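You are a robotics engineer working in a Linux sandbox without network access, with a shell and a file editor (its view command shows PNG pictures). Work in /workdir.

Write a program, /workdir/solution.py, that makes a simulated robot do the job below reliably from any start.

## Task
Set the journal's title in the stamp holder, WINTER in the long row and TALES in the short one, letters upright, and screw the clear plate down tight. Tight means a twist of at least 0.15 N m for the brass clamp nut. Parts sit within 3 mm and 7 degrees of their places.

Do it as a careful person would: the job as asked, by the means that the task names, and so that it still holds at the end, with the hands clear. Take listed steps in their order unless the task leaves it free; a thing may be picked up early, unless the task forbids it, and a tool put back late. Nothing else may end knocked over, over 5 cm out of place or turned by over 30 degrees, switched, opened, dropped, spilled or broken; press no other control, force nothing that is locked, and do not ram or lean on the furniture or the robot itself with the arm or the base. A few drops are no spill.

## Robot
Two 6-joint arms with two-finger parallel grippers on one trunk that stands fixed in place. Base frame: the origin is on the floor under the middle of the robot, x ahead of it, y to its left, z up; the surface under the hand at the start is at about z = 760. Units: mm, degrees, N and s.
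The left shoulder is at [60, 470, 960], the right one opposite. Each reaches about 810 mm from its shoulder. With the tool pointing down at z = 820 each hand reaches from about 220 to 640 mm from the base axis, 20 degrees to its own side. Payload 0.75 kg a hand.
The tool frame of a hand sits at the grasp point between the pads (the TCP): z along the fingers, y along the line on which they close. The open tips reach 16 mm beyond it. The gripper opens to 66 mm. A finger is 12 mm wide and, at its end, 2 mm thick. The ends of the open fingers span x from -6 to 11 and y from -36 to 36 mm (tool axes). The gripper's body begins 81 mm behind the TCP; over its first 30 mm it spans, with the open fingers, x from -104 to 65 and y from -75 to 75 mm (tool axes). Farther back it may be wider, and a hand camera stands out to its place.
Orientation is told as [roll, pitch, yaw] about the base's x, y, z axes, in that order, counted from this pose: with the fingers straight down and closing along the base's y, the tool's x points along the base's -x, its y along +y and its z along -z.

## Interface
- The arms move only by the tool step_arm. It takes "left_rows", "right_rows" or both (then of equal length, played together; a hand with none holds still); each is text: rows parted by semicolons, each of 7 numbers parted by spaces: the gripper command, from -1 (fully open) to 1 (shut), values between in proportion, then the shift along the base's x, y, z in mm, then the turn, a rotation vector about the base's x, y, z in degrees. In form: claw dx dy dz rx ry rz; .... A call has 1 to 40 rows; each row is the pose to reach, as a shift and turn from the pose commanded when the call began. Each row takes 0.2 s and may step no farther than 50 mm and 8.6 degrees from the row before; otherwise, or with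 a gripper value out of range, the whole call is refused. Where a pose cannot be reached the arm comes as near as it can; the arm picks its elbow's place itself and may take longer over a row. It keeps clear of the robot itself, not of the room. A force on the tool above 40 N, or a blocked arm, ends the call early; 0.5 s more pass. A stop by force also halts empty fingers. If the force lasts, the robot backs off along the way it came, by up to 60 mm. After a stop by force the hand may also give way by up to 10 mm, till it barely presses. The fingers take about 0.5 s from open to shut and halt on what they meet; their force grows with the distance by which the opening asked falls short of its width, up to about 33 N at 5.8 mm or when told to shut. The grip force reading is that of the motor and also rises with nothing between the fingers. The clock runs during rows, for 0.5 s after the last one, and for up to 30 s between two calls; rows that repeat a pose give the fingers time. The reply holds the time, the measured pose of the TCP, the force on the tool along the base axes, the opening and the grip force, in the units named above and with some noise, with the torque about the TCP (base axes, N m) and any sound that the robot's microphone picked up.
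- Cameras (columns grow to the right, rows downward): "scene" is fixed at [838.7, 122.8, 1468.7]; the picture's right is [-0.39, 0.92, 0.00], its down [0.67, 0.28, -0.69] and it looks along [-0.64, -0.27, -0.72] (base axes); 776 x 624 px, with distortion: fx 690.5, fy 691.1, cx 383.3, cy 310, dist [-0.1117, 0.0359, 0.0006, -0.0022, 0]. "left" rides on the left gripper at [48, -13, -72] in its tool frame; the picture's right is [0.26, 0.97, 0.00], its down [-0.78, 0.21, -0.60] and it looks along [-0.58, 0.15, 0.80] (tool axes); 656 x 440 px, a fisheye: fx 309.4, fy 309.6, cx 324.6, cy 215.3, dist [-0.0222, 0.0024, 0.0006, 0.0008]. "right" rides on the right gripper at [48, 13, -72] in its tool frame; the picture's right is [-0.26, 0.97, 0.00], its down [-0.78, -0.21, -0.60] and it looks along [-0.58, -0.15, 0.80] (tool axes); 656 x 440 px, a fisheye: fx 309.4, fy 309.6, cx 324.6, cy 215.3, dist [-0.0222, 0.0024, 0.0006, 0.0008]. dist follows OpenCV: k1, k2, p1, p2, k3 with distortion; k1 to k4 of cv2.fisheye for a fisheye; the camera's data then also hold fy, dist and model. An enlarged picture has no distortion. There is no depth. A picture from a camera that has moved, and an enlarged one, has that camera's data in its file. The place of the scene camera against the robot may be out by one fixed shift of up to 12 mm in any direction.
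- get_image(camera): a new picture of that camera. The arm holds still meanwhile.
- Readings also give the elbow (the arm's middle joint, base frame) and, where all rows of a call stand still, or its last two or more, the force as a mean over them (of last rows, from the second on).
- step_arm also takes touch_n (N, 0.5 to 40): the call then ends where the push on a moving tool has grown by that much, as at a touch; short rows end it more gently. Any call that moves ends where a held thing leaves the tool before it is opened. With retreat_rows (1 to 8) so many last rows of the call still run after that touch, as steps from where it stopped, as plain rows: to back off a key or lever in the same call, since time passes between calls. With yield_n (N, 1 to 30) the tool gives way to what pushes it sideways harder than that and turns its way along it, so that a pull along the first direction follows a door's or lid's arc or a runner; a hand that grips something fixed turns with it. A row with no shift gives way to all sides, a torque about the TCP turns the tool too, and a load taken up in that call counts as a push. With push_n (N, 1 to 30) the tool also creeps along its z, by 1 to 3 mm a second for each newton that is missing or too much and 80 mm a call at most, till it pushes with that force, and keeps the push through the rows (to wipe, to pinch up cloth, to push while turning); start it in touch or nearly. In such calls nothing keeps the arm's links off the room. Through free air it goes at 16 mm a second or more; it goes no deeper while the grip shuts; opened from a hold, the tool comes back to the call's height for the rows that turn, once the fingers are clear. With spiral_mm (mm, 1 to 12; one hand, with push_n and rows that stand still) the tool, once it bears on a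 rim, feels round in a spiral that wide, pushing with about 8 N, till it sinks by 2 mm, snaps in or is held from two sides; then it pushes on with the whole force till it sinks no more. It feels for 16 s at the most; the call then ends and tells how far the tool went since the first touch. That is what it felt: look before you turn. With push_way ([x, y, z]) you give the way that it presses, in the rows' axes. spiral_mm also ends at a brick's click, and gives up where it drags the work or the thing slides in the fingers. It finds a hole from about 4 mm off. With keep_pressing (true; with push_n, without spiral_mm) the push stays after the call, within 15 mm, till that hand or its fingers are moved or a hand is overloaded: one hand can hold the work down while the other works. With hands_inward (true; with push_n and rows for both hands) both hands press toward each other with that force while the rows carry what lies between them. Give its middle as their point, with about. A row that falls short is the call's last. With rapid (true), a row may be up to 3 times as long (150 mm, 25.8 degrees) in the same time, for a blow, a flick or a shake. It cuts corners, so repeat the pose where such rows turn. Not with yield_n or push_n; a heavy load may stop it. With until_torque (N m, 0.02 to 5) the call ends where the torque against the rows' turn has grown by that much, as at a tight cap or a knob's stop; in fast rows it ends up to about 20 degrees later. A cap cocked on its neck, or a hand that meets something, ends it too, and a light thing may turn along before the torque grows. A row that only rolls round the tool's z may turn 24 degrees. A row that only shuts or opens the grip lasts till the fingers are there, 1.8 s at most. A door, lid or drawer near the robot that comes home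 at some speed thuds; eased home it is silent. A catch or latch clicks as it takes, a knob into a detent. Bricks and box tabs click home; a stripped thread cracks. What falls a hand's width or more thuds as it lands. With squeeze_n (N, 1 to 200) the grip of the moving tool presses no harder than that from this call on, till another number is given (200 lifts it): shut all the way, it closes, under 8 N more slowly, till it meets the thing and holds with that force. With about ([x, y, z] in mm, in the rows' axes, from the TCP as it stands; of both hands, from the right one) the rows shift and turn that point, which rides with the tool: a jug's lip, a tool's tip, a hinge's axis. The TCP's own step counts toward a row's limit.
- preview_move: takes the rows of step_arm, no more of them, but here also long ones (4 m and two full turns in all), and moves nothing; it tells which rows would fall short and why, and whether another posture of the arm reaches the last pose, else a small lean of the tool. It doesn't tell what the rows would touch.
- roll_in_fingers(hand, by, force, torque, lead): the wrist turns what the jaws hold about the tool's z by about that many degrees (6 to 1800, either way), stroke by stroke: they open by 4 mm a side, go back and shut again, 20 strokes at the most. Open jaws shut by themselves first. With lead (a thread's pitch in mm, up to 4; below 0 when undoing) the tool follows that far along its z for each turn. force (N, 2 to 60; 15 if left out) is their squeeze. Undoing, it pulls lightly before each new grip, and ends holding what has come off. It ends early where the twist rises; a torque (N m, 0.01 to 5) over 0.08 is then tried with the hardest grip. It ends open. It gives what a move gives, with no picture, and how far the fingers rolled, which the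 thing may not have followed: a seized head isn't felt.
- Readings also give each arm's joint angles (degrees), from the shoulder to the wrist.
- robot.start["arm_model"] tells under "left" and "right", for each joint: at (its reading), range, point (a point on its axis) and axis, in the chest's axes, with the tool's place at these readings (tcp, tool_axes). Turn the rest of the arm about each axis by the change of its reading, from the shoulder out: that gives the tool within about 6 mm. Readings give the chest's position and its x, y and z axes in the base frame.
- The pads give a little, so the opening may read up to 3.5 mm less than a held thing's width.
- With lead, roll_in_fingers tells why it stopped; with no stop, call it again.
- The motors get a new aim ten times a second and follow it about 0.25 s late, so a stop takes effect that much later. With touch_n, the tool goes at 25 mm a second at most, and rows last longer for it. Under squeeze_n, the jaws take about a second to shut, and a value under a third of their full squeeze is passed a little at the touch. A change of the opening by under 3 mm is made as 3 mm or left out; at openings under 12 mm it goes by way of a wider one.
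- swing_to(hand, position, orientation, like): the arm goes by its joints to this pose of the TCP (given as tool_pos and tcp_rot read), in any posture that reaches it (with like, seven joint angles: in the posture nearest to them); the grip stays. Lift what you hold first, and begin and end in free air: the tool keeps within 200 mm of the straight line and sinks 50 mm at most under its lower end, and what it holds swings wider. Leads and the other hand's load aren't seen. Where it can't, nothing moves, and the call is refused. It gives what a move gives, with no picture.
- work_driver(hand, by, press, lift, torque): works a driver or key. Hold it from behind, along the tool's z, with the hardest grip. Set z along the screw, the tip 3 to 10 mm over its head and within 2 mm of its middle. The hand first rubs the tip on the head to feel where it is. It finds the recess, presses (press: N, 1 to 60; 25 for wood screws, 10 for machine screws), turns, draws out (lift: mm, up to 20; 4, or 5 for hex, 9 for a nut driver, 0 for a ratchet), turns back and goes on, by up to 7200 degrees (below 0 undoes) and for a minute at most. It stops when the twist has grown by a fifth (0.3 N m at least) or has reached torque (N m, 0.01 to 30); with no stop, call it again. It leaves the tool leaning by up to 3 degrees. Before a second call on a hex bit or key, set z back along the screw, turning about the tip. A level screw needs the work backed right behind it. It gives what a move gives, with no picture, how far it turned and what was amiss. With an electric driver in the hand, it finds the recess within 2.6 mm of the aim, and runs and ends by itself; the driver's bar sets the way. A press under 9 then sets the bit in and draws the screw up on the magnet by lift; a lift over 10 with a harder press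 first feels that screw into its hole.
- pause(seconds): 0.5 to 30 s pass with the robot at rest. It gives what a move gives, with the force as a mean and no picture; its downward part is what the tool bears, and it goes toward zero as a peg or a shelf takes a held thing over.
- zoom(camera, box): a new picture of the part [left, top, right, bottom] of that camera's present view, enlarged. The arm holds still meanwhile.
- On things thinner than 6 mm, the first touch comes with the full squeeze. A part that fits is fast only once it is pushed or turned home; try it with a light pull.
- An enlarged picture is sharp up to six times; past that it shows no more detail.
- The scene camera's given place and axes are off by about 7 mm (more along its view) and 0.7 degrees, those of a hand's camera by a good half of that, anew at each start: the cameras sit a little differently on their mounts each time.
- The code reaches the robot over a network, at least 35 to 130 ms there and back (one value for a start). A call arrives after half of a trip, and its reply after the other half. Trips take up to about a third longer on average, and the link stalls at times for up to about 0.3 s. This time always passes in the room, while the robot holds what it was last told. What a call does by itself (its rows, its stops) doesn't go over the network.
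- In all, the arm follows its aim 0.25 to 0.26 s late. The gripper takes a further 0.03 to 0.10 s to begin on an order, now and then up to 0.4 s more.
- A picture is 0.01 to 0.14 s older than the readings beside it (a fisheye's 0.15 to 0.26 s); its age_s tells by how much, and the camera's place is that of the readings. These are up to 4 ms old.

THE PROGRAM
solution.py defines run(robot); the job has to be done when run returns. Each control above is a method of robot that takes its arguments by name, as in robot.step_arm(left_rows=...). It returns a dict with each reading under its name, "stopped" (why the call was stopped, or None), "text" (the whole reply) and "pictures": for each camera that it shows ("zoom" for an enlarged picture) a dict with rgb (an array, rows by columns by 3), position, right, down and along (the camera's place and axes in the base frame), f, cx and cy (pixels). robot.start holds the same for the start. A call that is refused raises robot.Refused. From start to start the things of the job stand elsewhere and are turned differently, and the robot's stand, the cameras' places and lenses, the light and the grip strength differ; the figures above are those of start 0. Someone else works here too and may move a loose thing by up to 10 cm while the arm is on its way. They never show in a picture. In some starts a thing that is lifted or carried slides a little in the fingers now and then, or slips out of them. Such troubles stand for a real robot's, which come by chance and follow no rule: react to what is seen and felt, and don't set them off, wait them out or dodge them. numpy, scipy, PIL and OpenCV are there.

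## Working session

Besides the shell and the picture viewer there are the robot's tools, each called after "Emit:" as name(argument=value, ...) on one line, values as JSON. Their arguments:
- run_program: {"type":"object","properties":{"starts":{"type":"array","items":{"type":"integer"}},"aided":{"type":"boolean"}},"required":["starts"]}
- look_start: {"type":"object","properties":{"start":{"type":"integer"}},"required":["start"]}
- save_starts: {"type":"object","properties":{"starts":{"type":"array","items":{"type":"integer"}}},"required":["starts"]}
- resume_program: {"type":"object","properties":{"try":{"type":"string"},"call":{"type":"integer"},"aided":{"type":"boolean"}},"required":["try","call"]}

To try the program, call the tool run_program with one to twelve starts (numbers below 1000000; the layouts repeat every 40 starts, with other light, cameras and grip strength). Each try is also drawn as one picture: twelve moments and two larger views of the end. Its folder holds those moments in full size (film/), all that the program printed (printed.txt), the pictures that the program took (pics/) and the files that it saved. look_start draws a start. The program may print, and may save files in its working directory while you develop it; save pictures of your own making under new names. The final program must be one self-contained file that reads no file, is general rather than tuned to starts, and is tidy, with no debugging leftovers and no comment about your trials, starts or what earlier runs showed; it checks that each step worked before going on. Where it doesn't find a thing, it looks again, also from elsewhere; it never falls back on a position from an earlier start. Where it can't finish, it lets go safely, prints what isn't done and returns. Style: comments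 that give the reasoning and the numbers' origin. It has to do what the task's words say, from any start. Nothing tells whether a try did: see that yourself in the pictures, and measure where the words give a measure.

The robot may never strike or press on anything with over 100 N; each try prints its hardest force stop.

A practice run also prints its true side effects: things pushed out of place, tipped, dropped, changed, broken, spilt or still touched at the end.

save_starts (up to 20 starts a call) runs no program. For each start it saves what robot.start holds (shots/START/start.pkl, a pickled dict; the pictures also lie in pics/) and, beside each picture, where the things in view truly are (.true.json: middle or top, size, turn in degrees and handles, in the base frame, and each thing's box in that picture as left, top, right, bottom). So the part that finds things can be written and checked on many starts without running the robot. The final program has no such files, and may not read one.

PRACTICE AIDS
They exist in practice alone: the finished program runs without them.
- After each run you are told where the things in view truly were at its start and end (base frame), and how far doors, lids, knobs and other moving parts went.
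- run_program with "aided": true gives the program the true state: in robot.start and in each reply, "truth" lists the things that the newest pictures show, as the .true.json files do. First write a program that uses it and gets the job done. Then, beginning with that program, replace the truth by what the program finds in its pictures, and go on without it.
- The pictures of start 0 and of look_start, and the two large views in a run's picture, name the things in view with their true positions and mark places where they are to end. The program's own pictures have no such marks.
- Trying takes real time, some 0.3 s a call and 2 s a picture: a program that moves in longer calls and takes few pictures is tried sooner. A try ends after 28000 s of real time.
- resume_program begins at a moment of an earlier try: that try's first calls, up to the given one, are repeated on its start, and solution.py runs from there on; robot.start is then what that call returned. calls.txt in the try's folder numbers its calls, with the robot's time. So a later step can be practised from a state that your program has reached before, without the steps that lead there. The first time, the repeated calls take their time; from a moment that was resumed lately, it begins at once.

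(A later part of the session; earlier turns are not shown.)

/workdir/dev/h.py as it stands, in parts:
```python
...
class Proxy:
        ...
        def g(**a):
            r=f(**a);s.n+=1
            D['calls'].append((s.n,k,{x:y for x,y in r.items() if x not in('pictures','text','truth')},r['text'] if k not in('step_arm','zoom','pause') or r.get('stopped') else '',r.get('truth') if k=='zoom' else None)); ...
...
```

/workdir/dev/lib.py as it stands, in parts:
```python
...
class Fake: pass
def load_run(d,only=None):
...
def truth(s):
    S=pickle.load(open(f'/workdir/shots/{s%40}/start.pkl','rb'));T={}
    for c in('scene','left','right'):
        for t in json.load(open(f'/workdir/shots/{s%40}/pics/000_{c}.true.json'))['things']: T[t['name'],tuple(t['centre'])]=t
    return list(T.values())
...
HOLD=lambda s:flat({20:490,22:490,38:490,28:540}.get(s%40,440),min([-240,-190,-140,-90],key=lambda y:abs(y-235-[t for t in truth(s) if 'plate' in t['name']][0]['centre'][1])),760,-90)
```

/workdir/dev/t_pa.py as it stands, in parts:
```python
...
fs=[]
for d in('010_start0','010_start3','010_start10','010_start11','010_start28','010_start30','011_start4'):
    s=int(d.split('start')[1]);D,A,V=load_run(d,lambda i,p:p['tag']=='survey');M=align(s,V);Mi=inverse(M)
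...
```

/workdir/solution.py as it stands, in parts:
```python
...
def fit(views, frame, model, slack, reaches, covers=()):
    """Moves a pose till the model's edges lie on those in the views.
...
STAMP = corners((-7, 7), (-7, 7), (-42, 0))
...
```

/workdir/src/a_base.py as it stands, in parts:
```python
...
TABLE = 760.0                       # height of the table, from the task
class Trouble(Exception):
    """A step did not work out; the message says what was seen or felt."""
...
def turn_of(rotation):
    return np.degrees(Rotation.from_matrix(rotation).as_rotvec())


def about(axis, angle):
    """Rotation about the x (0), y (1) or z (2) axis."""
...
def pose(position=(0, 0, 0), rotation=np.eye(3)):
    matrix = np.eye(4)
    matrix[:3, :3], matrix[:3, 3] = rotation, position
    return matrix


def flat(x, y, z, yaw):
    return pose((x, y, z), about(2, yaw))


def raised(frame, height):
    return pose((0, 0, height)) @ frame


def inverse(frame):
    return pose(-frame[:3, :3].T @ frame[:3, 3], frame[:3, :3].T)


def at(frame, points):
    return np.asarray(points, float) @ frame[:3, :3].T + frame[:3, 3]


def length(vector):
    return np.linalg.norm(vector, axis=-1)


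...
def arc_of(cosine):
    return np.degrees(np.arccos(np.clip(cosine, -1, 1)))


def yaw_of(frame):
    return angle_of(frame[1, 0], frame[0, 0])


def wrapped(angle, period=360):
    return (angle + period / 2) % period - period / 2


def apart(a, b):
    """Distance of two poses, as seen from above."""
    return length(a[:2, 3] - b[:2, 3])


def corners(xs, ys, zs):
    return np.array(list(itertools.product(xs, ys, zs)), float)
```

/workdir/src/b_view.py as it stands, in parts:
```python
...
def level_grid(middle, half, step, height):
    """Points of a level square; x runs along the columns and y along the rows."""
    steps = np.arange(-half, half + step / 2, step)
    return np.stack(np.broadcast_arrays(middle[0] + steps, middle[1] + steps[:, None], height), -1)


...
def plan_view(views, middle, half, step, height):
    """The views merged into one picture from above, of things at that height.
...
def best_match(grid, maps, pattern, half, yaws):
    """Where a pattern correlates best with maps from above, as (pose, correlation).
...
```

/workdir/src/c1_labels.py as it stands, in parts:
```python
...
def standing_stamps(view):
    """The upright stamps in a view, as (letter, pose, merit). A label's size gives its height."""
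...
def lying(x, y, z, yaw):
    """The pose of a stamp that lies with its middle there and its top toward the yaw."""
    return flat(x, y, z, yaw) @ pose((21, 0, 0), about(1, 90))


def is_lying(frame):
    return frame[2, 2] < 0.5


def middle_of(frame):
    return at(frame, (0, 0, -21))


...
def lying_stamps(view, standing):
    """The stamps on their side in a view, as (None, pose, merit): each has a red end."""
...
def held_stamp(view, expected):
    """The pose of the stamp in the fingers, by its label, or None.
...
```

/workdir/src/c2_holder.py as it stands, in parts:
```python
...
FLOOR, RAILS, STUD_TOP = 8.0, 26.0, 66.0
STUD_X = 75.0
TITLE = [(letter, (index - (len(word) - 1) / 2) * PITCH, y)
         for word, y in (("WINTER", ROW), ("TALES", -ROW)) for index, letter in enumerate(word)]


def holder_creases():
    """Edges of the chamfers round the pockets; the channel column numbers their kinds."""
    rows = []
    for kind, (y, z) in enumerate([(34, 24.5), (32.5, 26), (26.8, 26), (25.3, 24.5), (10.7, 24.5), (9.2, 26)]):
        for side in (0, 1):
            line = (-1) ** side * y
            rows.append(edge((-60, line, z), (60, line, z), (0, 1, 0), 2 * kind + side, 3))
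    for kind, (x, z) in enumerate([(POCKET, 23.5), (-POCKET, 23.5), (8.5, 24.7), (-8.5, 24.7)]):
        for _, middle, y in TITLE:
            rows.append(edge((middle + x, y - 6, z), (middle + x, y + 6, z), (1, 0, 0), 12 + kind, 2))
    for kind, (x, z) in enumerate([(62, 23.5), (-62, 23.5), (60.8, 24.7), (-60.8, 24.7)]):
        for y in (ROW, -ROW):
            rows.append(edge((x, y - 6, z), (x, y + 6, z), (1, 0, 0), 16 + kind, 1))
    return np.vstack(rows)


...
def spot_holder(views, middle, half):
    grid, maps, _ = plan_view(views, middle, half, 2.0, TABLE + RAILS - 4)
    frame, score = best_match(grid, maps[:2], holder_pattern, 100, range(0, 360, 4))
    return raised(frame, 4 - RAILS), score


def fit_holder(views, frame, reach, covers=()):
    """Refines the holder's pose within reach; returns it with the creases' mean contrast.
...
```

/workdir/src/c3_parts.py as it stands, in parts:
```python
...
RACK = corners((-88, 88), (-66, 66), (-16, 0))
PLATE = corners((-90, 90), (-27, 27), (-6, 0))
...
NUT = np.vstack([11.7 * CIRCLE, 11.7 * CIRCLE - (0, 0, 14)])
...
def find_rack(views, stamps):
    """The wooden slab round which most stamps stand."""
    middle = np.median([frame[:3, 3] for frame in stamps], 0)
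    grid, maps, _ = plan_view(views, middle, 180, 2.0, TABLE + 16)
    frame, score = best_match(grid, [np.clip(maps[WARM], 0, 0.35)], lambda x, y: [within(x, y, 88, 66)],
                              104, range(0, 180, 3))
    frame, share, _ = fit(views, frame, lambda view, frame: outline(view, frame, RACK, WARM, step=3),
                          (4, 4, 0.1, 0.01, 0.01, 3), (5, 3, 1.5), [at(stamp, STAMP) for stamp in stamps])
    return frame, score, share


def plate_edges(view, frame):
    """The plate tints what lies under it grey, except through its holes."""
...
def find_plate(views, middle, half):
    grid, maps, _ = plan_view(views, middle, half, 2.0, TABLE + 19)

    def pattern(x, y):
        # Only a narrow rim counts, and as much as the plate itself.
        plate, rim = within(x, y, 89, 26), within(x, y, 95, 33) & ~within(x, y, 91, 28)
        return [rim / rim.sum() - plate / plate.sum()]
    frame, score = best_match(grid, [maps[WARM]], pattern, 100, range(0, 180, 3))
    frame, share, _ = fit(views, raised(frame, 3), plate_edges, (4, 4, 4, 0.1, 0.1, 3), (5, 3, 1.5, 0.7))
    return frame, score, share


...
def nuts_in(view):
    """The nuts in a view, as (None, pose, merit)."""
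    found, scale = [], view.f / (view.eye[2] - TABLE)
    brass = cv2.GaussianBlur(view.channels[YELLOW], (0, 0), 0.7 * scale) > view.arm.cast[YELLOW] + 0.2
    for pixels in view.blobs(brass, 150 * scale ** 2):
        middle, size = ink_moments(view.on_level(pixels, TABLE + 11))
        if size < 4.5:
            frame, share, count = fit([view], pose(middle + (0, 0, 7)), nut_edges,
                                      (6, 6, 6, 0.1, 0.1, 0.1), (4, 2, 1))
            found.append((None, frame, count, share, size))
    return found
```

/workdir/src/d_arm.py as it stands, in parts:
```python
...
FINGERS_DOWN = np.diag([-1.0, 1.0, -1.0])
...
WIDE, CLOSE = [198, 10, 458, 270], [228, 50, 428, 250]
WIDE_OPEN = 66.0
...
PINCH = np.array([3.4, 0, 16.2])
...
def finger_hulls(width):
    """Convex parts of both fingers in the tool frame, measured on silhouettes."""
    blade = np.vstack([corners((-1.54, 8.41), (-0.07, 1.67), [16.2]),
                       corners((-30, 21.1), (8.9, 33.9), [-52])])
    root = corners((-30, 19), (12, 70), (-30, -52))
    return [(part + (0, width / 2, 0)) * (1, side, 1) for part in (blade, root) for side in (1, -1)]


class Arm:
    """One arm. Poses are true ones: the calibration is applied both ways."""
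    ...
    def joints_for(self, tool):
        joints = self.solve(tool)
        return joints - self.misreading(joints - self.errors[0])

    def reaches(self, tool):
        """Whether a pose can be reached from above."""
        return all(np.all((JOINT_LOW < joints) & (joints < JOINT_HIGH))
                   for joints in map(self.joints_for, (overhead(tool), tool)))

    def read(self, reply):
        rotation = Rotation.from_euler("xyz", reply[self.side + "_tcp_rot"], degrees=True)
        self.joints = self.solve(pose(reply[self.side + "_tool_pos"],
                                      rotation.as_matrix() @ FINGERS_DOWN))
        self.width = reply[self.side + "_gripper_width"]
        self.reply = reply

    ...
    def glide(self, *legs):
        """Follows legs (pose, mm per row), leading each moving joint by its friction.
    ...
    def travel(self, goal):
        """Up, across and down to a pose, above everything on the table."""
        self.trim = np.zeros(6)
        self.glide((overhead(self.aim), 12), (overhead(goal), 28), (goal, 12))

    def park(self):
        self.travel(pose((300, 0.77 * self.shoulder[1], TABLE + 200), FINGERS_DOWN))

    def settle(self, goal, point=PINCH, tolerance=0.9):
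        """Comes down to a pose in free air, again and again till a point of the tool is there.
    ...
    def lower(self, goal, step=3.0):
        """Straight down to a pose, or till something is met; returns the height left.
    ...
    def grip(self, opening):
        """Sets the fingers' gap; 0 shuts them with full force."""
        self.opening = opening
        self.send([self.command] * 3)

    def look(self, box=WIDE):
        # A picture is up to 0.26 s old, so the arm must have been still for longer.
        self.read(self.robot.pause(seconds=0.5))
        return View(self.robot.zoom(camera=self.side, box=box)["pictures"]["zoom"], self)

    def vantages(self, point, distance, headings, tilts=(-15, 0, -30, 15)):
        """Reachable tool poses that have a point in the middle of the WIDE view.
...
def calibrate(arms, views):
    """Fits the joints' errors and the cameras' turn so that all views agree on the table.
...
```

View /workdir/dev/p.png

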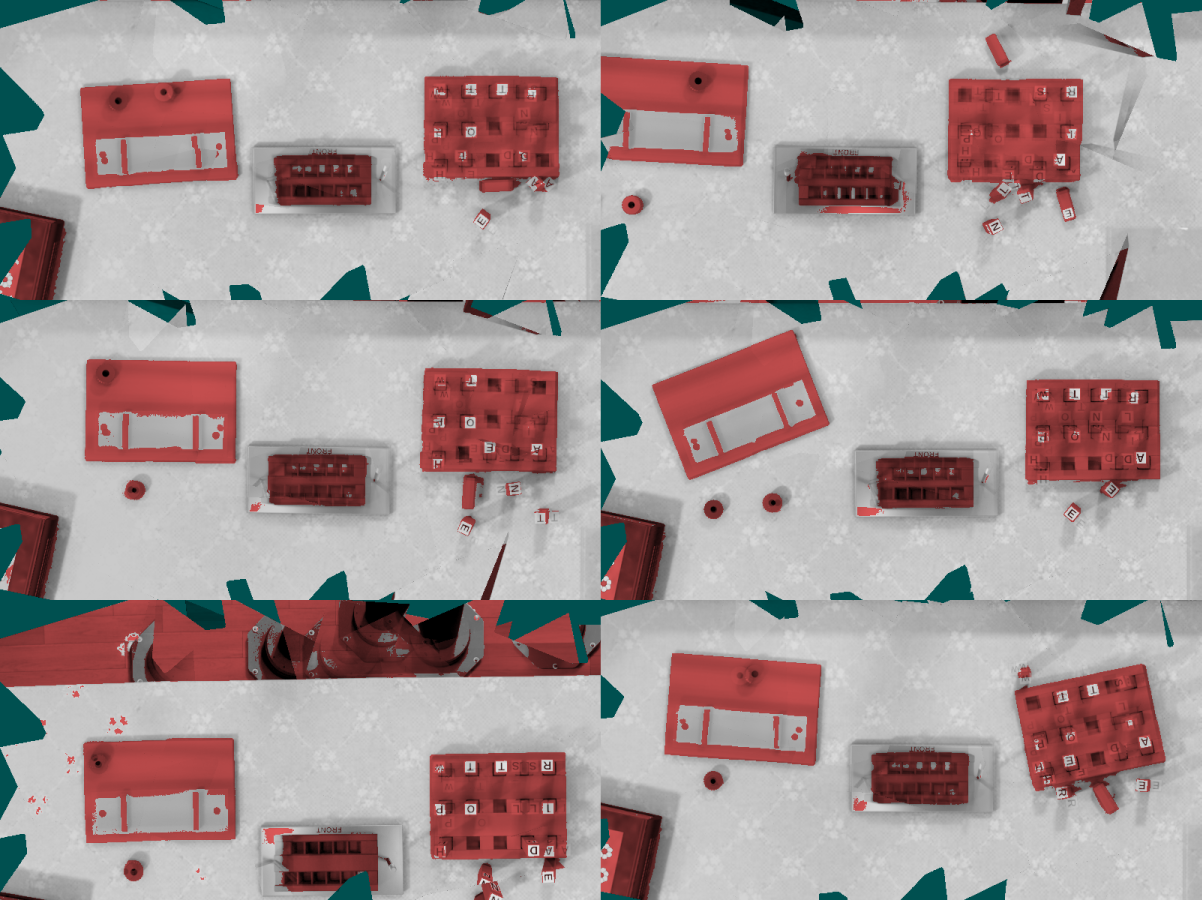

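```bash
cd /workdir; python3 - <<'E'
p='src/c3_parts.py';s=open(p).read()
s=s.replace("            found.append((None, frame, count, share, size))\n","            if share > 0.55 and count > 25:\n                found.append((None, frame, count))\n")
s=s.replace("    return frame, score, share\n\n\ndef plate_edges","    return frame if share > 0.5 else None\n\n\ndef plate_edges").replace("    frame, score = best_match(grid, [np.clip","    frame, _ = best_match(grid, [np.clip")
s=s.replace('''    frame, share, _ = fit(views, raised(frame, 3), plate_edges, (4, 4, 4, 0.1, 0.1, 3), (5, 3, 1.5, 0.7))
    return frame, score, share''','''    frame, share, _ = fit(views, raised(frame, 3), plate_edges, (4, 4, 4, 0.1, 0.1, 3), (5, 3, 1.5, 0.7))
    return frame if share > 0.5 else None''')
s+='''

def merged(sightings, spacing):
    """One (letter, pose) per thing: the best sighting, at the mean place of those near it."""
    things = []
    for letter, frame, _ in sorted(sightings, key=lambda sighting: -sighting[2]):
        if all(apart(frame, other) > spacing for _, other in things):
            places = [other[:3, 3] for name, other, _ in sightings if name == letter and apart(frame, other) < 6]
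            things.append((letter, pose(np.mean(places, 0), frame[:3, :3])))
    return things


def open_table(views):
    """Points of the table, each with its distance from anything that is not bare table."""
    grid, maps, seen = plan_view(views, (400, -100), 300, 2.0, TABLE)
    light, warm, red = (cv2.medianBlur(values, 5) for values in maps[:3])
    # Shadows take less than 1 off the light; the robot's own stand is darker.
    bare = seen & (light > -1) & (abs(warm) < 0.2) & (abs(red) < 0.12)
    room = 2.0 * cv2.distanceTransform(np.pad(np.uint8(bare), 1), cv2.DIST_L2, 5)[1:-1, 1:-1]
    return grid[::8, ::8].reshape(-1, 3), room[::8, ::8].ravel()
'''
open(p,'w').write(s)
p='src/c2_holder.py';s=open(p).read()
s=s.replace('''def holder_creases():''','''STUDS = [corners((x - 3, x + 3), (-3, 3), (6, STUD_TOP)) for x in (-STUD_X, STUD_X)]
HOLDER = [corners((-95, 95), (-45, 45), (0, 8)), corners((-62, 62), (-34, 34), (0, RAILS))] + STUDS


def holder_creases():''').replace(''' enumerate(word)]


STUDS''',''' enumerate(word)]
STUDS''')
open(p,'w').write(s)
E
cat > src/e_plan.py <<'E'
# ---------------------------------------------------------------- planning

def filled(part, spacing):
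    """Points all through a body with eight corners."""
    cell = part.reshape(2, 2, 2, 3)
    for axis in range(3):
        count = int(length(np.diff(cell, axis=axis)).max() / spacing) + 2
        cell = np.linspace(cell.take(0, axis), cell.take(1, axis), count, axis=axis)
    return cell.reshape(-1, 3)


@functools.cache
def hand_points(opening):
    """The fingers, their carriages, the camera and (as the task gives it) the gripper's body."""
    behind = [corners((-30, 20), (-75, 75), (-52, -81)), corners((25, 68), (-35, 35), (-59, -81)),
              corners((-104, 65), (-75, 75), (-81, -111))]
    return np.vstack([filled(part, 6) for part in finger_hulls(opening)[:2]]
                     + [filled(part, 10) for part in finger_hulls(opening)[2:] + behind])


class Obstacles:
    """Bodies taken as upright boxes that stand on the table.

    A pose that clears them can be reached from straight above.
    """

    def __init__(self, bodies):
        boxes = [cv2.minAreaRect(body[:, :2].astype(np.float32)) for body in bodies]
        self.boxes = [(flat(*middle, body[:, 2].max(), yaw), np.divide(size, 2))
                      for body, (middle, size, yaw) in zip(bodies, boxes)]

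    def gaps(self, points):
        gaps = np.full(len(points), 99.0)
        for frame, half in self.boxes:
            x, y, z = ((points - frame[:3, 3]) @ frame[:3, :3]).T
            gaps = np.minimum(gaps, np.maximum(np.maximum(abs(x) - half[0], abs(y) - half[1]), z))
        return gaps

    def clearance(self, tool, opening):
        points = at(tool, hand_points(opening))
        points = points[points[:, 2] < TABLE + STUD_TOP + 15]
        return min(self.gaps(points).min(initial=99), points[:, 2].min(initial=9999) - TABLE)


class Grasp:
    """How a hand holds a thing: the tool's pose in the thing's frame, and the width held."""

    def __init__(self, tool, width, across_row=False):
        self.tool, self.width, self.across_row = tool, width, across_row
        self.opening = min(width + 9, WIDE_OPEN)


def pinching(point, rotation):
    return pose(point, rotation @ FINGERS_DOWN) @ pose(-PINCH)


# A stamp is pinched 13 mm under its top, so the tips end 11 mm over the holder's
# rails. Only a grip on its front and back leaves room for its neighbours in the
# row. Leaning the hand about the closing line adds reach, and at 45 degrees the same
# grip serves a lying and a standing stamp. One that lies close along something
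# is taken by its ends.
STAMP_GRASPS = [Grasp(pinching((0, 0, -13), about(2, side) @ about(1, lean)), 14, side in (0, 180))
                for side in (0, 180, 90, 270)
                for lean in (0, -15, 15, 30, 45, 60, 75, 90, 105, 120, -75, -90, -105, -120)]
STAMP_GRASPS += [Grasp(pinching((0, 0, -21), about(1, -90) @ about(2, side) @ about(1, lean)), 42)
                 for side in (90, 270) for lean in (0, -15, 15, -30, 30)]


def effort(arm, grasp, frame, obstacles, most_lean=47):
    """How awkward a grasp is with the thing at that pose; infinite if it can't be done."""
    tool = frame @ grasp.tool
    lean = arc_of(-tool[2, 2])
    if lean > most_lean or not arm.reaches(tool):
        return np.inf
    room = obstacles.clearance(tool, grasp.opening)
    stretch = max(0, 50 - arm.joints_for(tool)[2])
    return 0.2 * lean + 1.5 * max(0, 9 - room) + 0.2 * stretch + 0.1 * grasp.width if room > 3 else np.inf


def cheapest(options):
    """The least costly of some (cost, ...) tuples, or None if none is possible."""
    best = min(options, key=lambda option: option[0], default=(np.inf,))
    return best if best[0] < np.inf else None


class Planner:
    """Chooses the next move of one stamp, as (cost, arm, grasp, goal pose).

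    Only the right arm reaches the holder, and only with the stamp upright and held by
    its front and back. Other stamps go there by way of free spots on the table.
    """

    def __init__(self, arms, obstacles, table):
        self.arms, self.obstacles, self.table = arms, obstacles, table

    def rests(self, upright):
        """Poses on free table, at the spots that are least out of reach for both arms."""
        points, room = self.table
        points = points[np.minimum(room, self.obstacles.gaps(points)) > (26 if upright else 36)]
        reach = np.max([length(points - arm.shoulder) for arm in self.arms], 0)
        spots = []
        for point in points[np.argsort(reach)]:
            if len(spots) < 14 and all(length(point - spot) > 30 for spot in spots):
                spots.append(point)
        return [flat(x, y, TABLE + 42, yaw) if upright else lying(x, y, TABLE + 7, yaw)
                for x, y, _ in spots for yaw in range(0, 360, 30)]

    def move(self, frame, goals, onward=lambda goal: 0):
        """The best move from a pose to one of some goals; onward(goal) is the cost from there."""
        later = functools.cache(lambda index: onward(goals[index]))
        starts = [(effort(arm, grasp, frame, self.obstacles), arm, grasp)
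                  for arm in self.arms for grasp in STAMP_GRASPS]
        best = (np.inf,)
        for cost, arm, grasp in sorted(starts, key=lambda start: start[0]):
            for index, goal in enumerate(goals):
                if cost < best[0] and cost + later(index) < best[0]:
                    total = cost + later(index) + effort(arm, grasp, goal, self.obstacles)
                    best = cheapest([best, (total, arm, grasp, goal)]) or best
        return cheapest([best])

    def last_move(self, goal):
        """A function that gives the best single move from any pose to that goal."""
        arm = self.arms[1]
        ends = [(effort(arm, grasp, goal, self.obstacles, 32), grasp)
                for grasp in STAMP_GRASPS if grasp.across_row]
        return lambda frame: cheapest((cost + effort(arm, grasp, frame, self.obstacles), arm, grasp, goal)
                                      for cost, grasp in ends if cost < np.inf)

    def to_pocket(self, frame, pocket):
        return self.last_move(pocket)(frame)

    def toward_pocket(self, frame, pocket):
        last = self.last_move(pocket)
        return self.move(frame, self.rests(True), lambda rest: (last(rest) or [np.inf])[0])

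    def stand_up(self, frame):
        def out_of_reach(rest):
            return 0.1 * max(0, length(rest[:3, 3] - self.arms[1].shoulder) - 540)

        def standing_up(rest):
            return min(effort(arm, grasp, rest, self.obstacles) + 5 * (arm is self.arms[0])
                       for arm in self.arms for grasp in STAMP_GRASPS if abs(grasp.tool[2, 2] + 0.7) < 0.1)
        return (self.move(frame, self.rests(True), out_of_reach)
                or self.move(frame, self.rests(False), standing_up))
E
cat > src/f_job.py <<'E'
# ---------------------------------------------------------------- the job

class Stamp:
    def __init__(self, letter, frame):
        self.letter, self.frame = letter, frame

    def is_at(self, letter, goal):
        """Well inside the task's 3 mm and 7 degrees, once it has been seen from close by."""
        period = 180 if letter in TURNABLE else 360
        return (self.letter == letter and apart(self.frame, goal) < 4.5
                and self.frame[2, 3] < goal[2, 3] + 2.5
                and abs(wrapped(yaw_of(self.frame) - yaw_of(goal), period)) < 6)


class Job:
    def __init__(self, robot):
        self.arms = self.left, self.right = Arm(robot, "left"), Arm(robot, "right")
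        self.holder = self.rack = self.plate = self.table = self.working = None
        self.stamps, self.nuts, self.surveys = [], [], 0

    # ------------------------------------------------------------ looking

    def use(self, arm):
        """The arms share the middle of the table, so the idle one keeps to its side."""
        if self.working not in (None, arm):
            self.working.park()
        self.working = arm
        return arm

    def look_at(self, arm, point, distance, heading, box=WIDE):
        """A view of a point, with the heading nearest to that one which can be reached."""
        headings = heading + np.array([0, 30, -30, 60, -60, 90, -90, 120, -120, 150, -150, 180])
        tool = next(arm.vantages(np.asarray(point, float), distance, headings), None)
        if tool is None:
            return []
        self.use(arm).travel(tool)
        return [arm.look(box)]

    def scan(self):
        """Views of all the table within reach, from other places and sides each time."""
        views = []
        for arm in self.arms:
            arm.opening, side = WIDE_OPEN, np.sign(arm.shoulder[1])
            for row, x in enumerate((300, 420, 540)):
                line = np.arange(-560, 270, 160) + 80 * ((row + self.surveys) % 2)
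                for y in line[(side * line > -100) & (line < 270)][::(-1) ** row]:
                    heading = 90 * abs((len(views) + self.surveys) % 6 - 3) - 135
                    views += self.look_at(arm, (x, y, TABLE + 30), 230, heading)
        self.surveys += 1
        return views

    def survey(self):
        """Takes stock of everything afresh."""
        views = self.scan()
        if self.table is None and calibrate(self.arms, views) > 1:
            raise Trouble("the hand cameras' pictures do not agree on the table")
        self.table = open_table(views)
        standing = merged([found for view in views for found in standing_stamps(view)], 14)
        frames = [frame for _, frame in standing]
        fallen = merged([found for view in views for found in lying_stamps(view, frames)], 10)
        # From this far heights are good to a few mm only, so take the nearest that can be.
        self.stamps = [Stamp(letter, raised(frame, min(0, TABLE + 48 - frame[2, 3]))) for letter, frame in standing]
        self.stamps += [Stamp(None, raised(frame, TABLE + 7 - frame[2, 3]) if frame[2, 3] < TABLE + 12 else frame)
                        for _, frame in fallen]
        self.nuts = [frame for _, frame in merged([found for view in views for found in nuts_in(view)], 20)]
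        self.rack = find_rack(views, frames) if frames else None
        self.plate = find_plate(views, (400, -350), 300)
        self.find_holder(views)

    def find_holder(self, views):
        known = [] if self.holder is None else [self.holder]
        for frame in known + [spot_holder(views, (430, -170), 230)[0]]:
            close = [view for heading in (0, 90, -90)
                     for view in self.look_at(self.right, at(frame, (0, 0, RAILS)), 175, heading)]
            frame, contrast = fit_holder(close, frame, 4, self.covers(frame))
            if contrast > 0.06:
                self.holder = frame
                return
        raise Trouble("the stamp holder was not found")

    def covers(self, holder):
        return [at(stamp.frame, STAMP) for stamp in self.stamps] + [at(holder, stud) for stud in STUDS]

    def obstacles(self, *others):
        """Everything known on the table, but for the things at those poses."""
        things = ([(stamp.frame, STAMP) for stamp in self.stamps] + [(nut, NUT) for nut in self.nuts]
                  + [(self.holder, part) for part in HOLDER] + [(self.rack, RACK), (self.plate, PLATE)])
        return Obstacles([at(frame, body) for frame, body in things
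                          if frame is not None and not any(frame is other for other in others)])

    # ------------------------------------------------------------ handling

    def take(self, arm, frame, grasp, depth):
        """Picks up a thing whose top the tips pass by that depth; returns its pose in the hand."""
        goal, arm.opening = frame @ grasp.tool, grasp.opening
        arm.settle(raised(goal, depth + 8), tolerance=1.2)
        if arm.lower(goal, 4.5) > 4:
            raise Trouble("the fingers met something on their way down")
        arm.grip(0)
        # The pads give, so the opening reads up to 3.5 mm short.
        if not -3.5 < arm.width - grasp.width < 2:
            raise Trouble(f"the fingers shut to {arm.width:.0f} mm, not to {grasp.width}")
        along = at(inverse(arm.tool) @ goal, PINCH) - PINCH
        arm.glide((raised(arm.aim, 22), 4))
        return pose(along * (1, 0, 1)) @ inverse(grasp.tool)

    def let_go(self, arm, opening):
        arm.grip(opening)
        arm.glide((raised(arm.aim, 18), 4), (raised(arm.aim, 36), 8))

    # ------------------------------------------------------------ the letters

    def pockets(self):
        return [(letter, self.holder @ pose((x, y, FLOOR + 42))) for letter, x, y in TITLE]

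    def next_move(self):
        """The simplest move that brings the title on, as (stamp, move); None when it is set."""
        pockets = self.pockets()
        loose = [stamp for stamp in self.stamps if not any(stamp.is_at(*pocket) for pocket in pockets)]
        empty = [pocket for pocket in pockets if not any(stamp.is_at(*pocket) for stamp in self.stamps)]
        if not empty:
            return None
        wanted = [(stamp, goal) for letter, goal in empty for stamp in loose if stamp.letter == letter]

        def planner(stamp):
            return Planner(self.arms, self.obstacles(stamp.frame), self.table)

        def is_free(goal, stamp):
            return self.obstacles(stamp.frame, self.holder).gaps(at(goal, [(0, 0, -30)]))[0] > 7

        for stamp, move in itertools.chain(
                ((stamp, planner(stamp).to_pocket(stamp.frame, goal)) for stamp, goal in wanted if is_free(goal, stamp)),
                ((stamp, planner(stamp).toward_pocket(stamp.frame, goal)) for stamp, goal in wanted
                 if not planner(stamp).to_pocket(stamp.frame, goal) or apart(stamp.frame, self.holder) < 70),
                ((stamp, planner(stamp).stand_up(stamp.frame)) for stamp in loose if stamp.letter is None)):
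            if move:
                return stamp, move
        raise Trouble("no stamp was found, or could be reached, for " + " ".join(letter for letter, _ in empty))

    def sight(self, stamp, view, near):
        """Brings a stamp's pose up to date from a view, in which it should be near a pose."""
        others = [other.frame for other in self.stamps if other is not stamp and other.letter]
        found = lying_stamps(view, others) if is_lying(near) else standing_stamps(view)
        found = [(letter, frame) for letter, frame, _ in found if apart(frame, near) < 9]
        if not found:
            raise Trouble(f"a stamp ({stamp.letter or 'lying'}) is not where it should be")
        stamp.letter, stamp.frame = found[0]

    def move_stamp(self, stamp, arm, grasp, goal):
        letter, planned = stamp.letter, stamp.frame
        self.use(arm).opening = 50
        if is_lying(planned):
            heading = yaw_of(planned @ grasp.tool) + 180
            self.sight(stamp, *self.look_at(arm, middle_of(planned), 160, heading, CLOSE), planned)
            arm.travel(raised(stamp.frame @ grasp.tool, 65))
        else:
            arm.travel(raised(planned @ grasp.tool, 38))
            self.sight(stamp, arm.look(CLOSE), planned)
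            if letter in TURNABLE and abs(wrapped(yaw_of(stamp.frame) - yaw_of(planned))) > 90:
                stamp.frame = stamp.frame @ flat(0, 0, 0, 180)
        if stamp.letter != letter or length(turn_of(planned[:3, :3].T @ stamp.frame[:3, :3])) > 8:
            return
        arm.grip(grasp.opening)
        held = self.take(arm, stamp.frame, grasp, 13)
        self.stamps.remove(stamp)
        if apart(goal, self.holder) < 60:
            goal = self.insert(arm, held, inverse(self.holder) @ goal)
        else:
            self.set_down(arm, held, goal)
        self.let_go(arm, grasp.opening)
        stamp.frame = goal
        self.stamps.append(stamp)
        if not is_lying(goal):
            self.sight(stamp, arm.look(CLOSE), goal)

    def in_hand(self, view, held):
        frame = held_stamp(view, view.tool @ held)
        if frame is None:
            raise Trouble("the stamp's label is not to be seen in the fingers")
        return inverse(view.tool) @ frame

    def set_down(self, arm, held, rest):
        arm.travel(raised(rest @ inverse(held), 30))
        if not is_lying(rest):
            held = self.in_hand(arm.look(CLOSE), held)
        goal = rest @ inverse(held)
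        arm.glide((raised(goal, 22), 4), (raised(goal, 10), 4))
        if arm.lower(raised(goal, -10), 2.5) > 17:
            raise Trouble("the stamp met something above the table")

    def insert(self, arm, held, place):
        """Puts the held stamp down to the floor of a pocket; returns the pocket's pose."""
        for _ in range(4):
            # From here the foot clears the set stamps by 16 mm, even if it has slid.
            arm.travel(raised(self.holder @ place @ inverse(held), 58))
            view = arm.look(CLOSE)
            held = self.in_hand(view, held)
            holder, contrast = fit_holder([view], self.holder, 3, self.covers(self.holder) + [at(view.tool @ held, STAMP)])
            NOTE("local", contrast, inverse(self.holder) @ holder, held)
            if contrast < 0.06:
                self.find_holder(self.scan())
                continue
            self.holder = holder
            goal, foot = holder @ place @ inverse(held), at(held, (0, 0, -42))
            arm.glide((raised(goal, 56), 4), (raised(goal, 48), 4))
            if arm.lower(raised(goal, RAILS - FLOOR + 7), 6) < 4:
                arm.settle(raised(goal, RAILS - FLOOR + 7), foot)
                if arm.lower(goal) < 3:
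                    return holder @ place
            arm.glide((raised(arm.aim, 20), 4))
        raise Trouble("a stamp does not go into its pocket")

    def set_letters(self):
        for _ in range(60):
            step = self.next_move()
            if step is None:
                return
            stamp, (_, arm, grasp, goal) = step
            self.move_stamp(stamp, arm, grasp, goal)
        raise Trouble("the stamps do not stay where they are put")


def NOTE(*a): pass
E
cd dev; cat > t_plan.py <<'E'
from lib import *
D,A,V=load_run('010_start0',lambda i,p:False);r=Fake();r.start=D['start']
def world(s):
    j=Job(r);j.holder=HOLD(s);T=truth(s)
    for t in T:
        if t['name'].startswith('letter'):
            j.stamps.append(Stamp(None,lying(*t['centre'],t['yaw']+RNG.choice([0,180]))) if t['tilt'] else Stamp(t['name'][7].upper(),flat(*np.add(t['centre'],(0,0,21)),t['yaw'])));j.stamps[-1].k=t['name'][7].upper()
    R=[x for x in j.stamps if x.frame[2,3]>805];G='ADEEHILNOPRSTTW';best=None
    yaw=np.median([yaw_of(x.frame) for x in R]);cs=[]
    for x in R:
        i=G.index(x.letter)
        if x.letter not in'ET': cs.append(at(flat(*x.frame[:3,3],yaw),(-(i%5-2)*34*-1*-1,(i//5-1)*46,0))[:2])
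    c=np.median(cs,0);j.rack=flat(*c,776,yaw)
    for i,k in enumerate(G):
        if k in'DHOP' and not any(x.letter==k for x in j.stamps): j.stamps.append(Stamp(k,j.rack@pose(((i%5-2)*34,-(i//5-1)*46,32))))
    p=[t for t in T if 'plate' in t['name']][0];j.plate=flat(*p['centre'][:2],782,p['yaw']);g=level_grid((400,-100),300,16.,760.).reshape(-1,3)
    j.table=(g,np.minimum(g[:,0]-j.holder[0,3]+235,Obstacles([at(j.plate@pose((0,-28,0)),corners((-95,95),(-65,65),(0,1)))]).gaps(g)));return j
RNG=np.random.default_rng(0)
for s in map(int,sys.argv[1:]):
    j=world(s);o=[];t=time.time()
    try:
        for _ in range(30):
            st=j.next_move()
            if st is None: break
            x,(c,a,g,goal)=st;lean=arc_of(-(x.frame@g.tool)[2,2]);pk=apart(goal,j.holder)<60
            o.append(f"{x.letter or '_'}{'' if a.side=='right' else 'L'}{lean:.0f}{'e' if g.width>20 else ''}"+('' if pk else f"({goal[0,3]:.0f},{goal[1,3]:.0f})"));x.frame=goal
            if not x.letter and not is_lying(goal): x.letter=x.k;x.frame=goal@flat(0,0,0,RNG.choice([0,90,180,270]))
    except Trouble as e: o.append(str(e))
    print(s,len(o),'%.0fs'%(time.time()-t),*o)
E
python3 t_plan.py 0 3 26 28 33 38
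```

```text
0 18 5s W0 N30 T15 E15 T0 IL0(244,0) I0 RL0(244,0) R0 AL0(244,0) A0 EL0(244,0) E0 SL0(244,0) S0 _L0e(226,10) _L45(244,0) L0
3 15 1s I15 N15 T0 E0 R0 A15 L0 S0 T15(244,0) T0 _L0(226,26) _L45(244,0) E0 _45(244,0) W0
26 17 4s N15 T15 E15 T0 L30 IL0(244,0) I0 RL15(244,0) R0 AL0(244,0) A0 EL0(244,0) E0 SL0(244,0) S0 _L45(244,0) W0
28 19 3s W15 T30 T15 IL0(340,0) I15 NL15(340,0) N15 EL0(340,0) E0 RL0(340,0) R0 AL0(340,0) A0 LL0(340,0) L0 EL30(340,0) E0 SL0(340,0) S0
33 19 6s W0 N30 T15 IL0(244,0) I0 EL0(244,0) E0 RL0(244,0) R0 TL0(244,0) T0 AL0(244,0) A0 LL0(244,0) L0 EL0(244,0) E0 SL0(244,0) S0
38 19 4s W0 N15 T0 S15 IL15(292,0) I0 EL0(292,0) E0 RL0(292,0) R0 TL15(292,0) T0 AL0(292,0) A0 EL30(292,0) E0 _L0(274,10) _L45(292,-32) L0
```

```bash
cd /workdir; ls src dev runs; wc -l src/*.py
```

```text
dev:
arm.pkl
base.py
build.py
e1.py
e2.py
e3.py
e4.py
glyph.pkl
h.py
h2.pkl
h3.pkl
h4.pkl
hold.pkl
kin0.py
lab.pkl
lab.py
lib.py
m0.png
m1.png
m2.png
m3.png
mont.py
p.png
p1.png
patch.pkl
plot.py
survey.py
t_arm.py
t_bundle.py
t_c3.py
t_c4.py
t_c5.py
t_cal1.py
t_cal2.py
t_f1.py
t_f2.py
t_fr.py
t_glyph0.py
t_glyph1.py
t_h2.py
t_h3.py
t_h4.py
t_holder.py
t_id.py
t_id2.py
t_ih.py
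t_ih2.py
t_ih3.py
t_lab.py
t_ly.py
t_pa.py
t_pl.py
t_plan.py
t_scale.py
t_st.py
util.py
vis.py

runs:
002_start1
004_start0
005_start0
006_start0
006_start1
006_start2
007_start0
008_start0
008_start1
008_start10
008_start21
008_start3
008_start7
009_start0
009_start1
009_start10
009_start21
009_start3
009_start7
010_start0
010_start10
010_start11
010_start28
010_start3
010_start30
011_start3
011_start4
012_start3
012_start4

src:
a_base.py
b_view.py
c1_labels.py
c2_holder.py
c3_parts.py
d_arm.py
e_plan.py
f_job.py
   96 src/a_base.py
  229 src/b_view.py
  190 src/c1_labels.py
   83 src/c2_holder.py
   76 src/c3_parts.py
  311 src/d_arm.py
  144 src/e_plan.py
  223 src/f_job.py
 1352 total
```

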